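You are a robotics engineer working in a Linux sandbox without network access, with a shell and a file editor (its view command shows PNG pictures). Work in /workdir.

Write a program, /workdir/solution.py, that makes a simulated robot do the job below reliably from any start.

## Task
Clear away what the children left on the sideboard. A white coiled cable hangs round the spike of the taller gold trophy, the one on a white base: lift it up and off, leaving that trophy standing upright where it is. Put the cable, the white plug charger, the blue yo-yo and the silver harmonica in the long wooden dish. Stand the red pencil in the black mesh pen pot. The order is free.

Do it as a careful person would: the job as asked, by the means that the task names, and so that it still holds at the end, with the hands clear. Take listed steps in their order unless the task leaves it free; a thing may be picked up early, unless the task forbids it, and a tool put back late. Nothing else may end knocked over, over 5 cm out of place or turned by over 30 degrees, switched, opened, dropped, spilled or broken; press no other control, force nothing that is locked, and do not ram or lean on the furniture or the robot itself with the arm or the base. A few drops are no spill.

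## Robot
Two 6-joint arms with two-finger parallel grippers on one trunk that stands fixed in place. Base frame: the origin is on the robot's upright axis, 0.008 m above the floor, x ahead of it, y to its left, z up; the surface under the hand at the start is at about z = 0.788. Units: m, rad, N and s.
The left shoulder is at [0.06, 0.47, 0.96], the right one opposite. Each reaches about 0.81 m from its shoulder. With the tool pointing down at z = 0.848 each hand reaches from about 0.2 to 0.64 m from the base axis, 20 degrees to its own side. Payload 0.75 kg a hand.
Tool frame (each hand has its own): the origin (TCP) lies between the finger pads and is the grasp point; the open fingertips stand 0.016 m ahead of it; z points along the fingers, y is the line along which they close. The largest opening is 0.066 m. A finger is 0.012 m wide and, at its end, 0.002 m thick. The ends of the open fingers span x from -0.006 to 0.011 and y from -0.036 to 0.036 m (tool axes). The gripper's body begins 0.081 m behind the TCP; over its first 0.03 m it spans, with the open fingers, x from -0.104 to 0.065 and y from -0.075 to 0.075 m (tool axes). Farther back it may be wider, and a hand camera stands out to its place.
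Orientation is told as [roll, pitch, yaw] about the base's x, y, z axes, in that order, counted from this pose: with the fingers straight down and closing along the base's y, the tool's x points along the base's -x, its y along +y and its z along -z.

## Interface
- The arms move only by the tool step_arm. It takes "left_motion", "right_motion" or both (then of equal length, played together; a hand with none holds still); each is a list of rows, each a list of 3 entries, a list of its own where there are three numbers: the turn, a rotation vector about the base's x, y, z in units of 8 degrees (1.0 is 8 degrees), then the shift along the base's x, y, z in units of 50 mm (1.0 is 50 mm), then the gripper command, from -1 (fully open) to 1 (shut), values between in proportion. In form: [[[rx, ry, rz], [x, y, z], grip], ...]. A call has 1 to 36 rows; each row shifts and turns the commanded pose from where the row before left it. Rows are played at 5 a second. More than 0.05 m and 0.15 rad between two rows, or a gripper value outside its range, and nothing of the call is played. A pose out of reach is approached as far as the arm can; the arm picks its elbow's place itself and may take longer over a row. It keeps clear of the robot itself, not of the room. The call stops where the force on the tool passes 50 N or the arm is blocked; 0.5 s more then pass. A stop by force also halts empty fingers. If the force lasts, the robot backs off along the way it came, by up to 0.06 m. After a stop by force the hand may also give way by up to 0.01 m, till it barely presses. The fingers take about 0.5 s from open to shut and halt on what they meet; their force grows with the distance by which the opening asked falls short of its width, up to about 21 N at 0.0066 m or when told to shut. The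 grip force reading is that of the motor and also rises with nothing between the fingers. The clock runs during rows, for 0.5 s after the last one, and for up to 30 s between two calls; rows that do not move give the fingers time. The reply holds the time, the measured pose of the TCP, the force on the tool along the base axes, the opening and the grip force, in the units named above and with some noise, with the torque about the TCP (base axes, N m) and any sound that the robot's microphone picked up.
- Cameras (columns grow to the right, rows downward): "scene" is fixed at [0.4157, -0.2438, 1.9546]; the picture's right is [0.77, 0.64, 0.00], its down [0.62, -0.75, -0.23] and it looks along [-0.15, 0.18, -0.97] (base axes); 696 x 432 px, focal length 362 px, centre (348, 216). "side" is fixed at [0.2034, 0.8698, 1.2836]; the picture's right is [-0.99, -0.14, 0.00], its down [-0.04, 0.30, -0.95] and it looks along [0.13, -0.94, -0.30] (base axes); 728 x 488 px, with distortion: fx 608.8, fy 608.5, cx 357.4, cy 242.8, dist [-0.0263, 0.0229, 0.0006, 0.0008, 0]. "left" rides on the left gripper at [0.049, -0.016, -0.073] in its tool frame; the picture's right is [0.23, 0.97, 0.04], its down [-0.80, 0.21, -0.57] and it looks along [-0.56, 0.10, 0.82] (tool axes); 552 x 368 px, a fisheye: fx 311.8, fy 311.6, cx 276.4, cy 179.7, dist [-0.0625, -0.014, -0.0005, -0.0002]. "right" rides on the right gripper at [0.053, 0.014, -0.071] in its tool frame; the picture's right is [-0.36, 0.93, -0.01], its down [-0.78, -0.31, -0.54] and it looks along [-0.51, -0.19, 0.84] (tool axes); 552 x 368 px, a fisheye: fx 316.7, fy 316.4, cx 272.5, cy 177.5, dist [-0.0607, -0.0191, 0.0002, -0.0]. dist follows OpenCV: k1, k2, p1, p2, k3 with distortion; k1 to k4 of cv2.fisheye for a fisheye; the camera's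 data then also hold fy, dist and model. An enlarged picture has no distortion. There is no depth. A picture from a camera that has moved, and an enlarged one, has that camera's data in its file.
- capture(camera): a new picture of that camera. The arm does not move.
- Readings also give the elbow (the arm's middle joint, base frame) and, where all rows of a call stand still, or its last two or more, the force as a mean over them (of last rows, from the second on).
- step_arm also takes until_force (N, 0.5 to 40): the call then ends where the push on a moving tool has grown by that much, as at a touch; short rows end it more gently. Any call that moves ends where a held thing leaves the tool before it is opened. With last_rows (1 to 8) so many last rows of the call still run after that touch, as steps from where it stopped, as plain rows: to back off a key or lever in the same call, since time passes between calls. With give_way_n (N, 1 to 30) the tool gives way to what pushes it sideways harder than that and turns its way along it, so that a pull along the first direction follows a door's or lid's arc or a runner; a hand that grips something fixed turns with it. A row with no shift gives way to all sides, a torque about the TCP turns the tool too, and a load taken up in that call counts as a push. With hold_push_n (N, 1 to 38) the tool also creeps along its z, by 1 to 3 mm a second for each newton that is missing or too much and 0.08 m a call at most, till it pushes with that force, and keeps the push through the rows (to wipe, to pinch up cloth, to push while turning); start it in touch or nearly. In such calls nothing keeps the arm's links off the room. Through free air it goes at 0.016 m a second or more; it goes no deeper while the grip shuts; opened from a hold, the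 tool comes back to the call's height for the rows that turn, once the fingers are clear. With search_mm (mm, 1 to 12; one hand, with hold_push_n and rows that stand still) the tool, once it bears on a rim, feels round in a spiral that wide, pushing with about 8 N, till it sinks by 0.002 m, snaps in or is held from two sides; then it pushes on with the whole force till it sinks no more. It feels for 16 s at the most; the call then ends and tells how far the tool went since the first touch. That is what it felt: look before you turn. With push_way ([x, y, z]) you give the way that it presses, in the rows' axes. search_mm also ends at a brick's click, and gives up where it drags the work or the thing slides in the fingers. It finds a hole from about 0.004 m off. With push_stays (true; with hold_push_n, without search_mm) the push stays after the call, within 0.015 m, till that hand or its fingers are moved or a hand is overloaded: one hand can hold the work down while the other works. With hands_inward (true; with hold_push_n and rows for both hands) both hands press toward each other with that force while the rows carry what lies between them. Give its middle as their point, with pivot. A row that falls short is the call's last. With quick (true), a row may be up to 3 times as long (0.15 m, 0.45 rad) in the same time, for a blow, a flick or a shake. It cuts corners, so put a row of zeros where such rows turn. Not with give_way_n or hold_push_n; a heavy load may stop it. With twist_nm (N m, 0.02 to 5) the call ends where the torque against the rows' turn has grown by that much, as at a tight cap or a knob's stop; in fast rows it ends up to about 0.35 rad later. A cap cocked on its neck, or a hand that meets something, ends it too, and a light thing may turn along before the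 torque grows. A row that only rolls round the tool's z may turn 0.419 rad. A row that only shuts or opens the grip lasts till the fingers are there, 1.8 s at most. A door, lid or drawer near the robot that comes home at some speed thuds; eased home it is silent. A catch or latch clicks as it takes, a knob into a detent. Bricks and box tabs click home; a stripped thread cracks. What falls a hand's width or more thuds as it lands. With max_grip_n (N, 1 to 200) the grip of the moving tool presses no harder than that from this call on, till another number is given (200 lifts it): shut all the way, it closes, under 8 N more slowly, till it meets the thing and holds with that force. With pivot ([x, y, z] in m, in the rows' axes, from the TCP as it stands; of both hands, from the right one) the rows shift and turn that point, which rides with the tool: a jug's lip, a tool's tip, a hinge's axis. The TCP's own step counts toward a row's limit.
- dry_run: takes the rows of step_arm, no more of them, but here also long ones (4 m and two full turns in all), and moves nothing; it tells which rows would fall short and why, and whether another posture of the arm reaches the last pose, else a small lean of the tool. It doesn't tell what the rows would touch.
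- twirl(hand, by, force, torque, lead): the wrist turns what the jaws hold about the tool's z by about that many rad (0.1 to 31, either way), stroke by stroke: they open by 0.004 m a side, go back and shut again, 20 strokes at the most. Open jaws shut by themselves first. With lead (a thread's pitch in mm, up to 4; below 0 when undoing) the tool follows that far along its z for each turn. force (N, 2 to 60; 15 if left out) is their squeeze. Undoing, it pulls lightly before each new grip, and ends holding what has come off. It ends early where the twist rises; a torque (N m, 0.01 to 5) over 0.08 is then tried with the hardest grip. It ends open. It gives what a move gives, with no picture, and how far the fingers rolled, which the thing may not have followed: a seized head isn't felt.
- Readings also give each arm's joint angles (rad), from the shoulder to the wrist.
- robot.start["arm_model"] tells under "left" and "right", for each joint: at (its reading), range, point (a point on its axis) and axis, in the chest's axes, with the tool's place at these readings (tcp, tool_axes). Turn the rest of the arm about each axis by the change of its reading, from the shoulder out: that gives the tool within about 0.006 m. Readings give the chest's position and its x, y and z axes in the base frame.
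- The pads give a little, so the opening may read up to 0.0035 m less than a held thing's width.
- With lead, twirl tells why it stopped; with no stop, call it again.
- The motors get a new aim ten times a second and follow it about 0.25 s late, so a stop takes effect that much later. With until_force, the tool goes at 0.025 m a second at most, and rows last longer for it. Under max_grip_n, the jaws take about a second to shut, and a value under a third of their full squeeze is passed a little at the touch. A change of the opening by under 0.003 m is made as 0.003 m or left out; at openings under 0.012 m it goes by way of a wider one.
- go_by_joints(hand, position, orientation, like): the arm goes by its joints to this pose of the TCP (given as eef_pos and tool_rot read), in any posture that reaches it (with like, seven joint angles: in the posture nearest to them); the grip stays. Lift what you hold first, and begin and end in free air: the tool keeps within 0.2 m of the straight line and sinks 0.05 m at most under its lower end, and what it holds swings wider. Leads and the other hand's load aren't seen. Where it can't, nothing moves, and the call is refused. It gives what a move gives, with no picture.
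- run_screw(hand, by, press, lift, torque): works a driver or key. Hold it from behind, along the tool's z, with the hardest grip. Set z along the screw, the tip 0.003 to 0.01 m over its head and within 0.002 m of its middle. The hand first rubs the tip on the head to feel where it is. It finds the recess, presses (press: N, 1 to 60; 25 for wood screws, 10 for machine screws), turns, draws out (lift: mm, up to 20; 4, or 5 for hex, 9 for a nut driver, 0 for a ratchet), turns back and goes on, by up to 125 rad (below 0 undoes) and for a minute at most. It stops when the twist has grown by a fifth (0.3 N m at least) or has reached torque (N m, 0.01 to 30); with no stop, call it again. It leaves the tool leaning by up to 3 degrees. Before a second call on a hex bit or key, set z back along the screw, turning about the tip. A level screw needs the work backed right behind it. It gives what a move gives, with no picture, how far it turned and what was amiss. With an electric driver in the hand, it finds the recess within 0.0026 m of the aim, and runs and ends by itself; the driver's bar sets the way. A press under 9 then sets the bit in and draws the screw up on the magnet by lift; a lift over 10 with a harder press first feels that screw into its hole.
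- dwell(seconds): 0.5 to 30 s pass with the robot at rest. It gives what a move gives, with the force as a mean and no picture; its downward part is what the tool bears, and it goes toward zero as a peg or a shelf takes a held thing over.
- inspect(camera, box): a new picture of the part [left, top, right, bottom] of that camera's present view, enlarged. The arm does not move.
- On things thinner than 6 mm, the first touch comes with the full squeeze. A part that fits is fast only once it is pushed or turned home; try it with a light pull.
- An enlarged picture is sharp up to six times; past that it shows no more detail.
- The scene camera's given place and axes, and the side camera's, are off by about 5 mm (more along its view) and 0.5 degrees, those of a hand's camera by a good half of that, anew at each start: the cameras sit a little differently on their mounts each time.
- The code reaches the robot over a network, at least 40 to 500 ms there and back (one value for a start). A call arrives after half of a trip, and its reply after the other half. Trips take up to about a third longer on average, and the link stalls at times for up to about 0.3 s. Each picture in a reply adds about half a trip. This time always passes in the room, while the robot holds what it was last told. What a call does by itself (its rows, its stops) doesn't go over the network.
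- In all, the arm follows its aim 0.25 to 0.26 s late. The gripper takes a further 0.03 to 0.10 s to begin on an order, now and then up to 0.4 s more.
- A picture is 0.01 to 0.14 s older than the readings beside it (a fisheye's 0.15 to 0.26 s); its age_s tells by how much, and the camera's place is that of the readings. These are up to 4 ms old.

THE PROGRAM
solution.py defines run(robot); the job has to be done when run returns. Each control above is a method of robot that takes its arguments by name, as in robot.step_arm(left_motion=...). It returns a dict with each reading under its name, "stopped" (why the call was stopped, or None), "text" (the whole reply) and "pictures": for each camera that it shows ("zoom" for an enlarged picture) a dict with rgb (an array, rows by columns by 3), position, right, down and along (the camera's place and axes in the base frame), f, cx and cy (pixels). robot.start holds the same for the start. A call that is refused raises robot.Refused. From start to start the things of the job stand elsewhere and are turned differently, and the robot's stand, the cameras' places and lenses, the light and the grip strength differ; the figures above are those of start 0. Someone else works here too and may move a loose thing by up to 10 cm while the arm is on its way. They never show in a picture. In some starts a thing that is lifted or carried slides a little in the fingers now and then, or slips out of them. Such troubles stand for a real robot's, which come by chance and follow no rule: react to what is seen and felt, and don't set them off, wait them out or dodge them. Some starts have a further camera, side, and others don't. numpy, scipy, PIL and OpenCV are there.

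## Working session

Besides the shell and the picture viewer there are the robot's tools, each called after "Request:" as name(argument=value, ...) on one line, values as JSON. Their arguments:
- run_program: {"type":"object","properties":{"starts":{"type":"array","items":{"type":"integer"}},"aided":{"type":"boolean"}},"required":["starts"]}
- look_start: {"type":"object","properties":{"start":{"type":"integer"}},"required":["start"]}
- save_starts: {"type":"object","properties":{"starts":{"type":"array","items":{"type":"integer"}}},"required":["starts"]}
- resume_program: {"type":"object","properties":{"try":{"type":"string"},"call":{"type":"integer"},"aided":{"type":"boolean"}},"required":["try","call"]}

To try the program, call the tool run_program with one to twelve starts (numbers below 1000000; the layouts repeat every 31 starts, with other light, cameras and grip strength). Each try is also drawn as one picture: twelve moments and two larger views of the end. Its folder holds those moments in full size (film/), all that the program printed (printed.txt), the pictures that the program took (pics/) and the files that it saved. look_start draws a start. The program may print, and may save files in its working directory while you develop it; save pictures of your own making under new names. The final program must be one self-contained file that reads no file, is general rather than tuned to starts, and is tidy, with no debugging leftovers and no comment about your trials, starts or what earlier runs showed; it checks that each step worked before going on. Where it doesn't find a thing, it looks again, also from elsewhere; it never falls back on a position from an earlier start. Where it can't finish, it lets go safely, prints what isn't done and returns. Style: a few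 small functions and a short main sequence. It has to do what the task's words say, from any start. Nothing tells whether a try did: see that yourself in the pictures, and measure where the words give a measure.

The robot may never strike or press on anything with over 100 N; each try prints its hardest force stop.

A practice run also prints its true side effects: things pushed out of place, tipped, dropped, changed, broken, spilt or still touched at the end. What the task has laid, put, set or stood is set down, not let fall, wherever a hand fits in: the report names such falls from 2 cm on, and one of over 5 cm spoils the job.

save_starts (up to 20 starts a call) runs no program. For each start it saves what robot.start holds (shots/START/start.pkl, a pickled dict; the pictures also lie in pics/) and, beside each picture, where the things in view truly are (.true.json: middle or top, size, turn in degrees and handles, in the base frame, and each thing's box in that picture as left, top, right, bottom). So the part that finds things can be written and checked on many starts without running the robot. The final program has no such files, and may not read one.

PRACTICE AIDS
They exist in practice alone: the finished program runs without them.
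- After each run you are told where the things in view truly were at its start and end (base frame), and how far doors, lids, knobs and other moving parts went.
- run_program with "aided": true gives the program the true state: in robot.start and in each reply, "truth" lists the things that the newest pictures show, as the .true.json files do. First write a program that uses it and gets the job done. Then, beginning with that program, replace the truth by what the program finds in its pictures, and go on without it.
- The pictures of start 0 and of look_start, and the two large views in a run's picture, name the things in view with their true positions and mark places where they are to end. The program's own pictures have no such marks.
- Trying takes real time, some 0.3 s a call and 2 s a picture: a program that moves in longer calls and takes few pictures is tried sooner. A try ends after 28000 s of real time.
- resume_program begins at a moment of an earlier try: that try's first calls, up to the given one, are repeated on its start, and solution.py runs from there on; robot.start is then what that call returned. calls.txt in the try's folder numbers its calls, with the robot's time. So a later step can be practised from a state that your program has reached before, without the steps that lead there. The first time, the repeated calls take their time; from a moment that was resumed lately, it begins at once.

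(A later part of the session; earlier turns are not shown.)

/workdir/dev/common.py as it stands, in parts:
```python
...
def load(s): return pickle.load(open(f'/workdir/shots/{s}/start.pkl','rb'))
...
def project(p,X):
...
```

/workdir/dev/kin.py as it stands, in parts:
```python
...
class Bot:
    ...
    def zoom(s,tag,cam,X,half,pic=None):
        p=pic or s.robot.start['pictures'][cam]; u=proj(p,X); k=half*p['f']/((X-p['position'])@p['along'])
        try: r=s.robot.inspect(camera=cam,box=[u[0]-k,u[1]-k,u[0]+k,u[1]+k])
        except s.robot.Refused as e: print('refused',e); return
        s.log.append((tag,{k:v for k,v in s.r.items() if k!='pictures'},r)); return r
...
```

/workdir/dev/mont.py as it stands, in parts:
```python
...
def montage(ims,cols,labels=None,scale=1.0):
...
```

```bash
cd /workdir && ls && cat dev/common.py && cat dev/kin.py && ls runs && ls runs/006_start0/pics | head -60
```

```text
dev
pics
runs
shots
solution.py
start0
view
import json,pickle,glob,os
import numpy as np
def starts(): return sorted(int(os.path.basename(os.path.dirname(p))) for p in glob.glob('/workdir/shots/*/start.pkl'))
def load(s): return pickle.load(open(f'/workdir/shots/{s}/start.pkl','rb'))
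def truth(s):
    t={}
    for f in glob.glob(f'/workdir/shots/{s}/pics/*.true.json'):
        for o in json.load(open(f))['things']:
            n=o['name']
            if n=='trophy' and o['size'][2]<0.25: n='small trophy'
            t[n]=o
    return t
from scipy.spatial.transform import Rotation as Rot
def project(p,X):
    d=np.atleast_2d(X)-p['position']
    c=d@np.array([p['right'],p['down'],p['along']]).T
    if p.get('model')=='fisheye':
        r=np.hypot(c[:,0],c[:,1])+1e-12; th=np.arctan2(r,c[:,2]); k=p['dist']
        td=th*(1+k[0]*th**2+k[1]*th**4+k[2]*th**6+k[3]*th**8)
        xy=c[:,:2]*(td/r)[:,None]
    else:
        xy=c[:,:2]/c[:,2:]
        if p.get('model')=='radial':
            k=p['dist']; r2=(xy**2).sum(1,keepdims=True); xy=xy*(1+k[0]*r2+k[1]*r2**2)
    return xy*[p['f'],p.get('fy',p['f'])]+[p['cx'],p['cy']]
def perturb(p,w,t,about=None):
    R=Rot.from_rotvec(w).as_matrix(); q=dict(p)
    a=p['position'] if about is None else np.array(about)
    q['position']=a+R@(p['position']-a)+t
    for k in('right','down','along'): q[k]=R@p[k]
    return q
def rays(p,uv):
    xy=(np.atleast_2d(uv)-[p['cx'],p['cy']])/[p['f'],p.get('fy',p['f'])]
    if p.get('model')=='fisheye':
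        td=np.linalg.norm(xy,axis=1)+1e-12; th=td.copy(); k=p['dist']
        for _ in range(12): th=td/(1+k[0]*th**2+k[1]*th**4+k[2]*th**6+k[3]*th**8)
        c=np.c_[xy*(np.sin(th)/td)[:,None],np.cos(th)]
    else:
        c=np.c_[xy,np.ones(len(xy))]; c/=np.linalg.norm(c,axis=1,keepdims=True)
    return c@np.array([p['right'],p['down'],p['along']])
import numpy as np, pickle, time
from scipy.spatial.transform import Rotation as Rot
DOWN=np.diag([-1.,1,-1])
UPPER,FORE,HAND,CRANK=np.hypot(.3,.06),.3,.2,np.arctan2(.06,.3)
def shoulder(h): return np.array([.06,.47 if h=='left' else -.47,.96])
def fk(h,q):
    q=np.atleast_2d(q)
    up=Rot.from_euler('ZY',np.c_[q[:,0],q[:,1]+CRANK]); fo=Rot.from_euler('ZY',np.c_[q[:,0],q[:,1]+q[:,2]])
    R=(fo*Rot.from_euler('ZYZ',q[:,3:])).as_matrix()
    e=shoulder(h)+up.apply([0,0,UPPER]); w=e+fo.apply([0,0,FORE])
    return w+HAND*R[:,:,2],R,e,w
def ik(h,p,R):
    w=p-HAND*R[:,2]-shoulder(h); r=np.hypot(*w[:2]); d=np.linalg.norm(w)
    bend=np.arccos((d*d-UPPER**2-FORE**2)/(2*UPPER*FORE))
    a=np.arctan2(r,w[2])-np.arctan2(FORE*np.sin(bend),UPPER+FORE*np.cos(bend))
    yaw=np.arctan2(w[1],w[0])
    W=Rot.from_euler('ZY',[yaw,a+bend]).as_matrix().T@R
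    return np.array([yaw,a-CRANK,bend+CRANK,np.arctan2(W[1,2],W[0,2]),np.arccos(W[2,2]),np.arctan2(W[2,1],-W[2,0])])
def pose(r,h): return np.array(r[h+'_eef_pos']), Rot.from_euler('xyz',r[h+'_tool_rot']).as_matrix()@DOWN
def joints(r,h):
    q=np.delete(r[h+'_joint angles'],2)
    return q*([-1,1,1,-1,1,-1] if h=='left' else 1)
def aim(az,lean,roll=0): return Rot.from_euler('ZYZ',[az,180-lean,roll],degrees=True).as_matrix()
def proj(p,X):
    d=np.array(X)-p['position']; z=d@p['along']
    return np.array([p['cx']+p['f']*(d@p['right'])/z,p['cy']+p['f']*(d@p['down'])/z])
class Bot:
    def __init__(s,robot):
        s.robot=robot; s.r=robot.start; s.g={'left':-1,'right':-1}; s.log=[]
    def play(s,h,P,R,**kw):
        rows=[[list(Rot.from_matrix(R[i+1]@R[i].T).as_rotvec()/np.radians(8)),list((P[i+1]-P[i])/.05),s.g[h]] for i in range(len(P)-1)]
        for i in range(0,len(rows),36): s.r=s.robot.step_arm(**{h+'_motion':rows[i:i+36]},**kw)
        pm,Rm=pose(s.r,h)
        print(h,np.round(P[-1],3),'err',np.round((pm-P[-1])*1000,1),np.round(np.degrees(Rot.from_matrix(Rm@R[-1].T).as_rotvec()),1),'F',s.r[h+'_wrist_force'],'w',s.r[h+'_gripper_width'],s.r['stopped'],[l for l in s.r['text'].split('\n') if 'reach' in l],s.r['t'])
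    def line(s,h,p,R=None,v=.03,**kw):
        p0,R0=pose(s.r,h); R=R0 if R is None else R
        w=Rot.from_matrix(R@R0.T).as_rotvec()
        n=int(max(1,np.ceil(np.linalg.norm(p-p0)/v),np.ceil(np.linalg.norm(w)/.13)))
        t=np.linspace(0,1,n+1)[:,None]
        s.play(h,p0+t*(p-p0),Rot.from_rotvec(t*w).as_matrix()@R0,**kw)
    def swing(s,h,p,R):
        q0=joints(s.r,h); q1=ik(h,np.array(p),R)
        assert np.isfinite(q1).all(),(p,q1)
        for n in range(1,99):
            P,Rs,_,_=fk(h,np.linspace(q0,q1,n+1))
            if np.linalg.norm(np.diff(P,axis=0),axis=1).max()<.045 and (Rot.from_matrix(Rs[1:])*Rot.from_matrix(Rs[:-1]).inv()).magnitude().max()<.14: break
        s.play(h,P,Rs)
    def grip(s,h,g):
        s.g[h]=g; s.r=s.robot.step_arm(**{h+'_motion':[[[0,0,0],[0,0,0],g]]})
    def cap(s,tag,cam):
        r=s.robot.capture(camera=cam); s.log.append((tag,{k:v for k,v in s.r.items() if k!='pictures'},r)); return r
    def zoom(s,tag,cam,X,half,pic=None):
        p=pic or s.robot.start['pictures'][cam]; u=proj(p,X); k=half*p['f']/((X-p['position'])@p['along'])
        try: r=s.robot.inspect(camera=cam,box=[u[0]-k,u[1]-k,u[0]+k,u[1]+k])
        except s.robot.Refused as e: print('refused',e); return
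        s.log.append((tag,{k:v for k,v in s.r.items() if k!='pictures'},r)); return r
def things(r):
    return {('small trophy' if o['name']=='trophy' and o['size'][2]<.25 else o['name']):o for o in r['truth']}
003_start0
004_start0
004_start31
004_start62
005_start0
005_start17
005_start5
006_start0
006_start1
006_start11
006_start13
006_start14
006_start18
006_start2
006_start28
006_start3
006_start6
006_start8
006_start9
000_left.json
000_left.png
000_right.json
000_right.png
000_scene.json
000_scene.png
000_side.json
000_side.png
006_scene.json
006_scene.png
007_zoom.json
007_zoom.png
008_zoom.json
008_zoom.png
009_zoom.json
009_zoom.png
010_zoom.json
010_zoom.png
011_zoom.json
011_zoom.png
012_zoom.json
012_zoom.png
013_zoom.json
013_zoom.png
014_zoom.json
014_zoom.png
019_right.json
019_right.png
020_zoom.json
020_zoom.png
021_zoom.json
021_zoom.png
024_right.json
024_right.png
025_zoom.json
025_zoom.png
026_zoom.json
026_zoom.png
028_right.json
028_right.png
029_zoom.json
029_zoom.png
030_zoom.json
030_zoom.png
033_right.json
033_right.png
034_zoom.json
034_zoom.png
035_zoom.json
035_zoom.png
037_right.json
037_right.png
038_zoom.json
038_zoom.png
039_zoom.json
039_zoom.png
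```

```bash
cd /workdir && cat solution.py && cat dev/mont.py && cat dev/calib2.py
```

```text
import numpy as np, pickle, time
from scipy.spatial.transform import Rotation as Rot
DOWN=np.diag([-1.,1,-1])
UPPER,FORE,HAND,CRANK=np.hypot(.3,.06),.3,.2,np.arctan2(.06,.3)
def shoulder(h): return np.array([.06,.47 if h=='left' else -.47,.96])
def fk(h,q):
    q=np.atleast_2d(q)
    up=Rot.from_euler('ZY',np.c_[q[:,0],q[:,1]+CRANK]); fo=Rot.from_euler('ZY',np.c_[q[:,0],q[:,1]+q[:,2]])
    R=(fo*Rot.from_euler('ZYZ',q[:,3:])).as_matrix()
    e=shoulder(h)+up.apply([0,0,UPPER]); w=e+fo.apply([0,0,FORE])
    return w+HAND*R[:,:,2],R,e,w
def ik(h,p,R):
    w=p-HAND*R[:,2]-shoulder(h); r=np.hypot(*w[:2]); d=np.linalg.norm(w)
    bend=np.arccos((d*d-UPPER**2-FORE**2)/(2*UPPER*FORE))
    a=np.arctan2(r,w[2])-np.arctan2(FORE*np.sin(bend),UPPER+FORE*np.cos(bend))
    yaw=np.arctan2(w[1],w[0])
    W=Rot.from_euler('ZY',[yaw,a+bend]).as_matrix().T@R
    return np.array([yaw,a-CRANK,bend+CRANK,np.arctan2(W[1,2],W[0,2]),np.arccos(W[2,2]),np.arctan2(W[2,1],-W[2,0])])
def pose(r,h): return np.array(r[h+'_eef_pos']), Rot.from_euler('xyz',r[h+'_tool_rot']).as_matrix()@DOWN
def joints(r,h):
    q=np.delete(r[h+'_joint angles'],2)
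    return q*([-1,1,1,-1,1,-1] if h=='left' else 1)
def aim(az,lean,roll=0): return Rot.from_euler('ZYZ',[az,180-lean,roll],degrees=True).as_matrix()
def proj(p,X):
    d=np.array(X)-p['position']; z=d@p['along']
    return np.array([p['cx']+p['f']*(d@p['right'])/z,p['cy']+p['f']*(d@p['down'])/z])
class Bot:
    def __init__(s,robot):
        s.robot=robot; s.r=robot.start; s.g={'left':-1,'right':-1}; s.log=[]
    def play(s,h,P,R,**kw):
        rows=[[list(Rot.from_matrix(R[i+1]@R[i].T).as_rotvec()/np.radians(8)),list((P[i+1]-P[i])/.05),s.g[h]] for i in range(len(P)-1)]
        for i in range(0,len(rows),36): s.r=s.robot.step_arm(**{h+'_motion':rows[i:i+36]},**kw)
        pm,Rm=pose(s.r,h)
        print(h,np.round(P[-1],3),'err',np.round((pm-P[-1])*1000,1),np.round(np.degrees(Rot.from_matrix(Rm@R[-1].T).as_rotvec()),1),'F',s.r[h+'_wrist_force'],'w',s.r[h+'_gripper_width'],s.r['stopped'],[l for l in s.r['text'].split('\n') if 'reach' in l],s.r['t'])
    def line(s,h,p,R=None,v=.03,**kw):
        p0,R0=pose(s.r,h); R=R0 if R is None else R
        w=Rot.from_matrix(R@R0.T).as_rotvec()
        n=int(max(1,np.ceil(np.linalg.norm(p-p0)/v),np.ceil(np.linalg.norm(w)/.13)))
        t=np.linspace(0,1,n+1)[:,None]
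        s.play(h,p0+t*(p-p0),Rot.from_rotvec(t*w).as_matrix()@R0,**kw)
    def swing(s,h,p,R):
        q0=joints(s.r,h); q1=ik(h,np.array(p),R)
        assert np.isfinite(q1).all(),(p,q1)
        for n in range(1,99):
            P,Rs,_,_=fk(h,np.linspace(q0,q1,n+1))
            if np.linalg.norm(np.diff(P,axis=0),axis=1).max()<.045 and (Rot.from_matrix(Rs[1:])*Rot.from_matrix(Rs[:-1]).inv()).magnitude().max()<.14: break
        s.play(h,P,Rs)
    def grip(s,h,g):
        s.g[h]=g; s.r=s.robot.step_arm(**{h+'_motion':[[[0,0,0],[0,0,0],g]]})
    def cap(s,tag,cam):
        r=s.robot.capture(camera=cam); s.log.append((tag,{k:v for k,v in s.r.items() if k!='pictures'},r)); return r
    def zoom(s,tag,cam,X,half,pic=None):
        p=pic or s.robot.start['pictures'][cam]; u=proj(p,X); k=half*p['f']/((X-p['position'])@p['along'])
        try: r=s.robot.inspect(camera=cam,box=[u[0]-k,u[1]-k,u[0]+k,u[1]+k])
        except s.robot.Refused as e: print('refused',e); return
        s.log.append((tag,{k:v for k,v in s.r.items() if k!='pictures'},r)); return r
def things(r):
    return {('small trophy' if o['name']=='trophy' and o['size'][2]<.25 else o['name']):o for o in r['truth']}
def run(robot):
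    import builtins
    b=Bot(robot); T=things(robot.start); global print
    print=lambda *a,**k:None
    for h,s in(('left',1),('right',-1)):
        q=joints(b.r,h)
        b.swing(h,shoulder(h)+[.2*np.cos(q[0]),.2*np.sin(q[0]),.17],aim(0,0))
        b.swing(h,np.array([.08,.25*s,1.05]),aim(-85*s,0))
    p=b.cap('park','scene')['pictures']['scene']
    def zoom(cam,X,half):
        p=robot.start['pictures'][cam]; X=np.array(X); u=proj(p,X); k=half*p['f']/((X-p['position'])@p['along']); H,W=p['rgb'].shape[:2]
        try: robot.inspect(camera=cam,box=list(np.clip([u[0]-k,u[1]-k,u[0]+k,u[1]+k],0,[W,H,W,H])))
        except robot.Refused: pass
    G=np.array([proj(p,[x,y,.8]) for x in np.arange(.18,.86,.02) for y in np.arange(-.56,.57,.02)]).clip(0,[695,431])
    size=np.array([696,432])*p['f']/1150
    lo,hi=G.min(0),G.max(0); n=np.ceil((hi-lo)/size); step=(hi-lo+1)/n
    for c in np.unique((G-lo)//step,axis=0):
        robot.inspect(camera='scene',box=list(np.clip(np.r_[lo+c*step-1,lo+(c+1)*step+1],0,[696,432]*2)))
    zoom('scene',T['coiled cable']['centre'],.09)
    if 'side' in robot.start['pictures']: zoom('side',np.array(T['coiled cable']['centre'])+[0,0,.03],.1)
    if abs(T['trophy']['centre'][0]-.428)<.002:
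        b.swing('left',np.array([.08,.25,1.05]),aim(-85,0)); b.swing('left',np.array([.1,.68,1.1]),aim(0,0))
        b.g['right']=0.2
        for az in(0,45,90,135,180):
            X=np.array([.3,-.05,1.0]); b.swing('right',X,aim(az,0)); b.cap('shape','right'); zoom('side',X+[0,0,.1],.14); zoom('scene',X+[0,0,.1],.14)
    pickle.dump(b.log,open('log.pkl','wb'))
import sys,cv2,numpy as np
def montage(ims,cols,labels=None,scale=1.0):
    h=max(i.shape[0] for i in ims); w=max(i.shape[1] for i in ims)
    rows=(len(ims)+cols-1)//cols
    M=np.zeros((rows*h,cols*w,3),np.uint8)
    for k,i in enumerate(ims):
        r,c=divmod(k,cols)
        i=i.copy()
        if i.ndim==2: i=cv2.cvtColor(i,cv2.COLOR_GRAY2BGR)
        if labels: cv2.putText(i,str(labels[k]),(4,16),0,0.5,(0,255,255),1)
        M[r*h:r*h+i.shape[0],c*w:c*w+i.shape[1]]=i
    if scale!=1: M=cv2.resize(M,None,fx=scale,fy=scale,interpolation=cv2.INTER_AREA if scale<1 else cv2.INTER_CUBIC)
    return M
if __name__=='__main__':
    out,cols,scale=sys.argv[1],int(sys.argv[2]),float(sys.argv[3])
    fs=sys.argv[4:]
    cv2.imwrite(out,montage([cv2.imread(f) for f in fs],cols,['/'.join(f.split('/')[-3:]).replace('pics/','').replace('.png','') for f in fs],scale))
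from common import *
from kin import pose,joints,things,fk,shoulder,ik,aim
import cv2,sys
from scipy.optimize import least_squares
from mont import montage
np.set_printoptions(precision=1,suppress=True,linewidth=250)
T=truth(0)
def marks(p):
    rgb=p['rgb'].astype(float)+4; r,g,b=rgb.transpose(2,0,1); out={}
    dark=cv2.dilate((rgb.max(2)<62).astype(np.uint8),np.ones((7,7)))>0; dark[:3]=dark[-3:]=True; dark[:,:3]=dark[:,-3:]=True
    for n,m in(('y',(b>1.35*r)&(b>50)),('p',(r>1.9*g)&(r>70))):
        k,L,S,C=cv2.connectedComponentsWithStats(m.astype(np.uint8))
        best=None
        for i in np.argsort(-S[1:,4])[:4]+1:
            v,u=np.nonzero(L==i); uv=np.c_[u,v]+0.
            if len(u)<60: continue
            c=uv.mean(0); _,s,V=np.linalg.svd(uv-c,full_matrices=False)
            if n=='p' and s[0]/s[1]<8: continue
            if dark[v,u].sum()>0: break
            if n=='y': out[0]=c
            else:
                t=(uv-c)@V[0]; E=c+np.outer([t.min(),t.max()],V[0]); D=rays(p,E); X=D[:,0]/-D[:,2]
                E=E[np.argsort(X)]; out[1]=E[0]; out[2]=E[1]
            break
    return out
def torque(h,q):
    P,R,e,w=fk(h,q); s=shoulder(h)
    cs=[(s+e)/2,(e+w)/2,w+.07*R[:,:,2]-.015*R[:,:,0]]; ms=[.8,.75,.75]
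    Y=Rot.from_euler('Z',q[:,0]).apply([0,1,0]); F=(w-e)/.3
    Y5=(Rot.from_euler('ZY',np.c_[q[:,0],q[:,1]+q[:,2]])*Rot.from_euler('Z',q[:,3])).apply([0,1,0])
    tq=np.zeros_like(q)
    for j,(pt,ax,k0) in enumerate([(s,Y,0),(e,Y,1),(w,F,2),(w,Y5,2),(w,R[:,:,2],2)]):
        for c,m in list(zip(cs,ms))[k0:]: tq[:,j+1]+=(np.cross(c-pt,[0,0,-9.8*m])*ax).sum(1)
    return tq
if __name__=='__main__':
  for s in(0,31,62):
    log=[l for l in pickle.load(open(f'../runs/004_start{s}/log.pkl','rb')) if l[0]=='held'][1:]
    h='right'; Q=np.array([ik(h,*pose(st,h)) for _,st,_ in log]); H=np.array([things(r)['harmonica']['centre'] for _,_,r in log])
    obs=[];ims=[]
    for i,(_,st,r) in enumerate(log):
        p=r['pictures'][h]; P,R=pose(st,h); cam=R.T@(p['position']-P); im=p['rgb'][:,:,::-1].copy()
        for k,uv in marks(p).items():
            obs.append((i,k,R.T@rays(p,uv)[0])); cv2.drawMarker(im,tuple(uv.astype(int)),(0,255,0),0,9)
        ims.append(im)
    cv2.imwrite('../view/m1.png',montage(ims,6,scale=.55))
    I,K,D=[np.array(a) for a in zip(*obs)]; TQ=torque(h,Q)
    L0=np.array([T['yo-yo']['centre'],[.435-.056,-.036,.791],[.435+.075,-.036,.791]])
    for sag in(1e-6,.02):
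        def res(x,full=False):
            P,R,_,_=fk(h,Q+x[:6]+TQ*x[24:30]); P=P+x[6:9]
            a=P+R@x[9:12]-H; a=np.einsum('nij,ni->nj',R,a)
            v=np.einsum('nij,ni->nj',R[I],(L0+np.outer([0,1,0],[x[18],0,0]))[K]-P[I])-cam-x[12:15]; d=np.linalg.norm(v,axis=1,keepdims=True)
            b=v-d*Rot.from_rotvec(x[15:18]).apply(D)
            if full: return a,b
            return np.r_[(a*[1,1,1 if s==62 else .1]).ravel()/.001,b.ravel()/.001,x[:6]/.05,x[6:9]/.02,x[10]/.0005,x[12:15]/.002,x[15:18]/.004,x[19:24],x[24:30]/sag]
        f=least_squares(res,np.zeros(30),loss='soft_l1',x_scale='jac'); x=f.x; a,b=res(x,True)
        print(s,'dq',np.degrees(x[:6]),'base',x[6:9]*1e3,'held',x[9:12]*1e3,'cam',x[12:15]*1e3,np.degrees(x[15:18]),'sag',np.degrees(x[24:30]))
        print('   rms held',a.std(0)*1e3,'marks',len(b),np.percentile(np.linalg.norm(b,axis=1),[50,80,95])*1e3)
        for pp in([.3,-.47,1.16],[.3,-.47,.96],[.4,-.47,.85]):
            q=ik(h,np.array(pp),aim(0,0))[None]; print('   err at',pp,(fk(h,q+x[:6]+torque(h,q)*x[24:30])[0][0]+x[6:9]-pp)*1e3,end='')
        print()
```

```bash
cd /workdir && cat > dev/ortho.py <<'EOF'
from common import *
import cv2,sys
def loadpic(f):
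    j=json.load(open(f.replace('.png','.json'))); p={k:(np.array(v) if isinstance(v,list) else v) for k,v in j.items()}
    p['rgb']=cv2.imread(f)[:,:,::-1].copy(); return p
if __name__=='__main__':
    f=sorted(glob.glob('/workdir/runs/006_start0/pics/*zoom.png'))[0]
    print(open(f.replace('.png','.json')).read())
    print(open('/workdir/runs/006_start0/pics/006_scene.json').read())
    for s in (0,1,2,3,6,8,9,11,13,14,18,28):
        print(s,[ (os.path.basename(f),cv2.imread(f).shape[:2]) for f in sorted(glob.glob(f'/workdir/runs/006_start{s}/pics/*.png'))[4:14]])
EOF
cd dev && python3 ortho.py; cd ..; python3 dev/mont.py view/m1.png 3 0.8 runs/006_start0/pics/00[6-9]*.png runs/006_start0/pics/01[0-4]*.png
```

```text
{"position": [0.4157, -0.2438, 1.9546], "right": [0.7685, 0.6398, 0.0], "down": [0.6223, -0.7475, -0.2324], "along": [-0.1487, 0.1786, -0.9726], "f": 1312.8, "cx": 460.5, "cy": 488.2, "age_s": 0.043}
{"position": [0.4157, -0.2438, 1.9546], "right": [0.7685, 0.6398, 0.0], "down": [0.6223, -0.7475, -0.2324], "along": [-0.1487, 0.1786, -0.9726], "f": 361.8, "cx": 348.0, "cy": 216.0, "age_s": 0.051}
0 [('006_scene.png', (432, 696)), ('007_zoom.png', (432, 696)), ('008_zoom.png', (432, 696)), ('009_zoom.png', (432, 696)), ('010_zoom.png', (432, 696)), ('011_zoom.png', (432, 696)), ('012_zoom.png', (432, 696)), ('013_zoom.png', (432, 696)), ('014_zoom.png', (485, 728)), ('019_right.png', (368, 552))]
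1 [('006_scene.png', (432, 696)), ('007_zoom.png', (432, 696)), ('008_zoom.png', (432, 696)), ('009_zoom.png', (432, 696)), ('010_zoom.png', (432, 696)), ('011_zoom.png', (432, 696)), ('012_zoom.png', (432, 696)), ('013_zoom.png', (432, 696)), ('014_zoom.png', (485, 728))]
2 [('006_scene.png', (432, 696)), ('007_zoom.png', (432, 696)), ('008_zoom.png', (432, 696)), ('009_zoom.png', (432, 696)), ('010_zoom.png', (432, 696)), ('011_zoom.png', (432, 696)), ('012_zoom.png', (485, 728))]
3 [('006_scene.png', (432, 696)), ('007_zoom.png', (432, 696)), ('008_zoom.png', (432, 696)), ('009_zoom.png', (432, 696)), ('010_zoom.png', (432, 696)), ('011_zoom.png', (432, 696)), ('012_zoom.png', (485, 728))]
6 [('006_scene.png', (432, 696)), ('007_zoom.png', (432, 696)), ('008_zoom.png', (432, 696)), ('009_zoom.png', (432, 696)), ('010_zoom.png', (432, 696)), ('011_zoom.png', (432, 696)), ('012_zoom.png', (432, 696)), ('013_zoom.png', (432, 696)), ('014_zoom.png', (485, 728))]
8 [('006_scene.png', (432, 696)), ('007_zoom.png', (432, 696)), ('008_zoom.png', (432, 696)), ('009_zoom.png', (432, 696)), ('010_zoom.png', (432, 696)), ('011_zoom.png', (432, 696)), ('012_zoom.png', (485, 728))]
9 [('006_scene.png', (432, 696)), ('007_zoom.png', (432, 696)), ('008_zoom.png', (432, 696)), ('009_zoom.png', (432, 696)), ('010_zoom.png', (432, 696)), ('011_zoom.png', (432, 696)), ('012_zoom.png', (485, 728))]
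11 [('006_scene.png', (432, 696)), ('007_zoom.png', (432, 696)), ('008_zoom.png', (432, 696)), ('009_zoom.png', (432, 696)), ('010_zoom.png', (432, 696)), ('011_zoom.png', (432, 696)), ('012_zoom.png', (485, 728))]
13 [('006_scene.png', (432, 696)), ('007_zoom.png', (432, 696)), ('008_zoom.png', (432, 696)), ('009_zoom.png', (432, 696)), ('010_zoom.png', (432, 696)), ('011_zoom.png', (432, 696)), ('012_zoom.png', (485, 728))]
14 [('006_scene.png', (432, 696)), ('007_zoom.png', (432, 696)), ('008_zoom.png', (432, 696)), ('009_zoom.png', (432, 696)), ('010_zoom.png', (432, 696)), ('011_zoom.png', (432, 696)), ('012_zoom.png', (485, 728))]
18 [('006_scene.png', (432, 696)), ('007_zoom.png', (432, 696)), ('008_zoom.png', (432, 696)), ('009_zoom.png', (432, 696)), ('010_zoom.png', (432, 696)), ('011_zoom.png', (432, 696)), ('012_zoom.png', (485, 728))]
28 [('006_scene.png', (432, 696)), ('007_zoom.png', (432, 696)), ('008_zoom.png', (432, 696)), ('009_zoom.png', (432, 696)), ('010_zoom.png', (432, 696)), ('011_zoom.png', (432, 696)), ('012_zoom.png', (485, 728))]
```

View /workdir/view/m1.png

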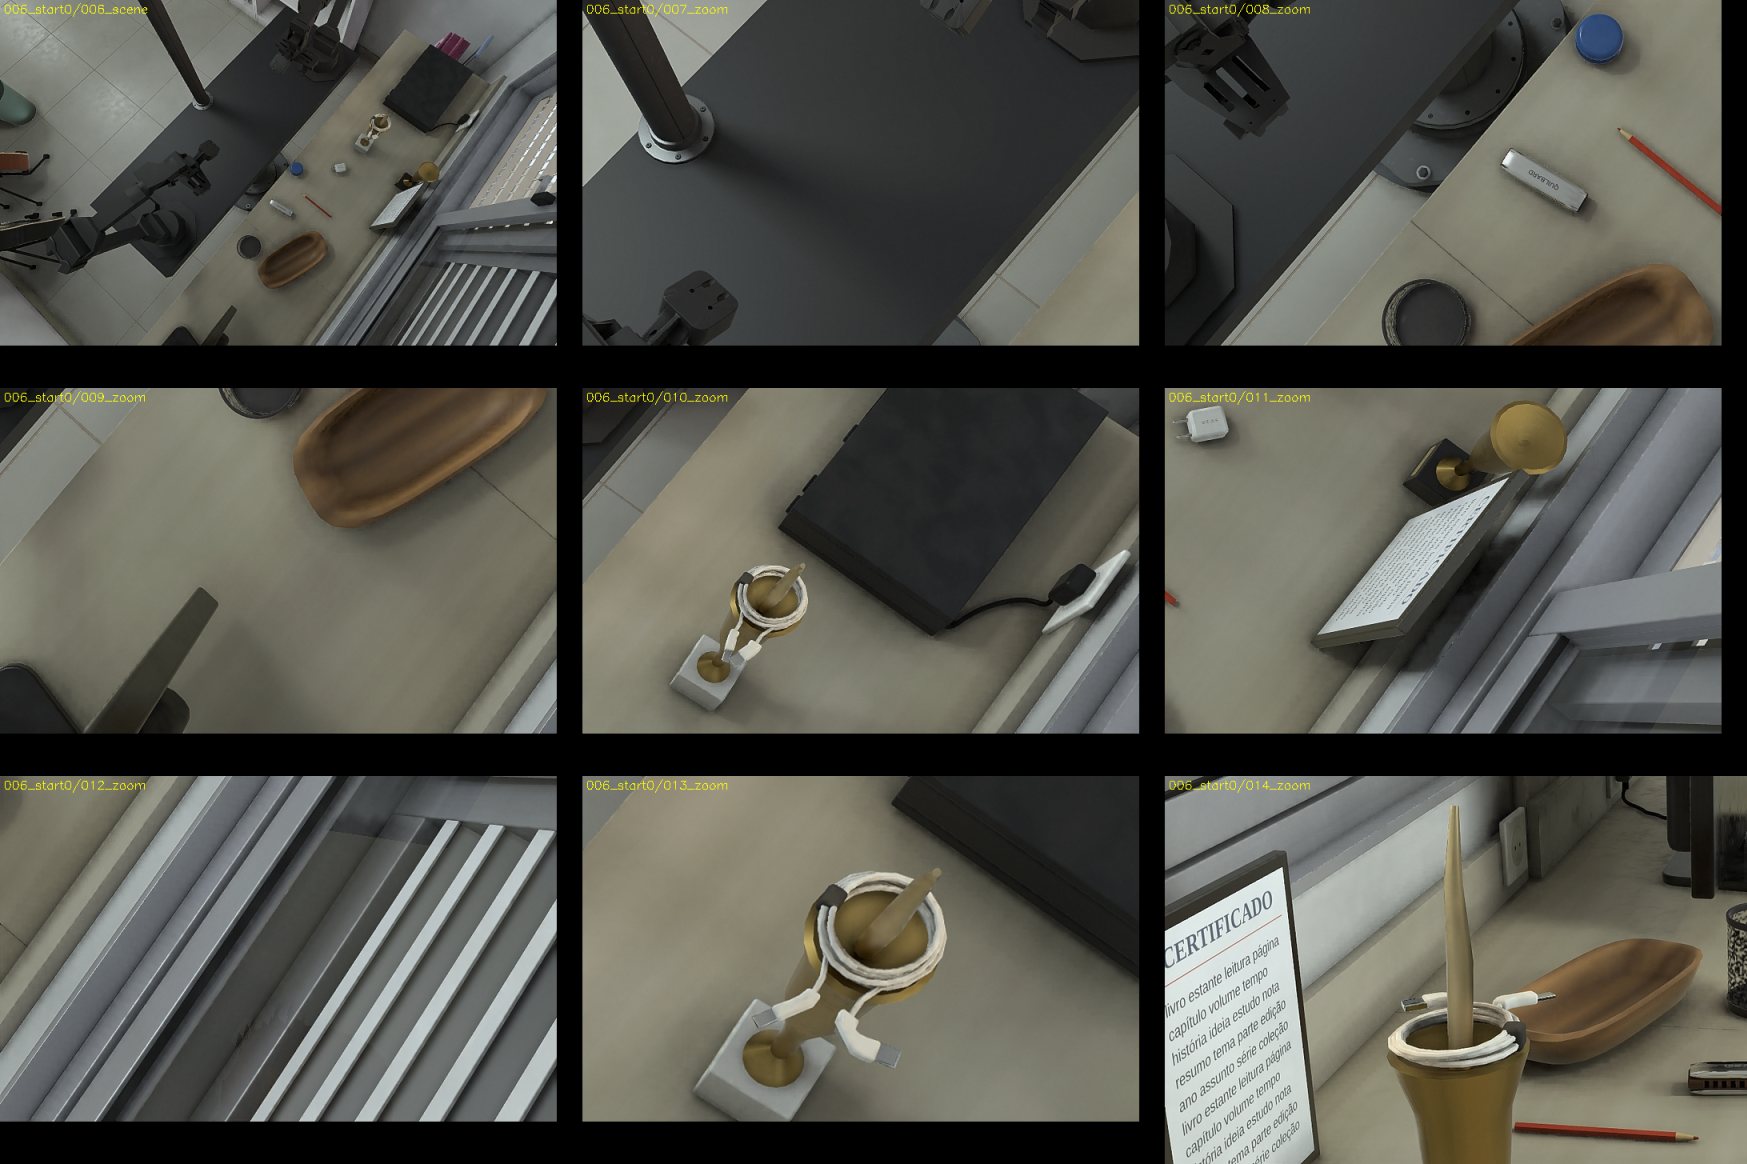

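```bash
cd /workdir && cat > dev/ortho.py <<'EOF'
from common import *
import cv2,sys
from mont import montage
def loadpic(f):
    j=json.load(open(f.replace('.png','.json'))); p={k:(np.array(v) if isinstance(v,list) else v) for k,v in j.items()}
    p['rgb']=cv2.imread(f)[:,:,::-1].copy(); return p
S=(0,1,2,3,6,8,9,11,13,14,18,28)
def tiles(s):
    fs=sorted(glob.glob(f'/workdir/runs/006_start{s}/pics/*zoom.png'))
    if s==0: fs=fs[:8]
    return loadpic(f'/workdir/runs/006_start{s}/pics/006_scene.png'),[loadpic(f) for f in fs[:-2]],loadpic(fs[-2]),loadpic(fs[-1])
def ortho(ts,z=.795):
    X,Y=np.meshgrid(np.arange(.85,.15,-.001),np.arange(.6,-.6,-.001),indexing='ij')
    P=np.c_[X.ravel(),Y.ravel(),np.full(X.size,z)]; out=np.zeros(X.shape+(3,),np.uint8)
    for p in ts:
        uv=project(p,P).reshape(X.shape+(2,)).astype(np.float32)
        cv2.remap(p['rgb'],uv,None,cv2.INTER_LINEAR,out,cv2.BORDER_TRANSPARENT)
    return out
if __name__=='__main__':
    ims=[ortho(tiles(s)[1])[:,:,::-1] for s in S]
    cv2.imwrite('../view/m1.png',montage(ims[:6],2,S[:6],.8)); cv2.imwrite('../view/m2.png',montage(ims[6:],2,S[6:],.8))
EOF
cd dev && python3 ortho.py
```

```text
(no output)
```

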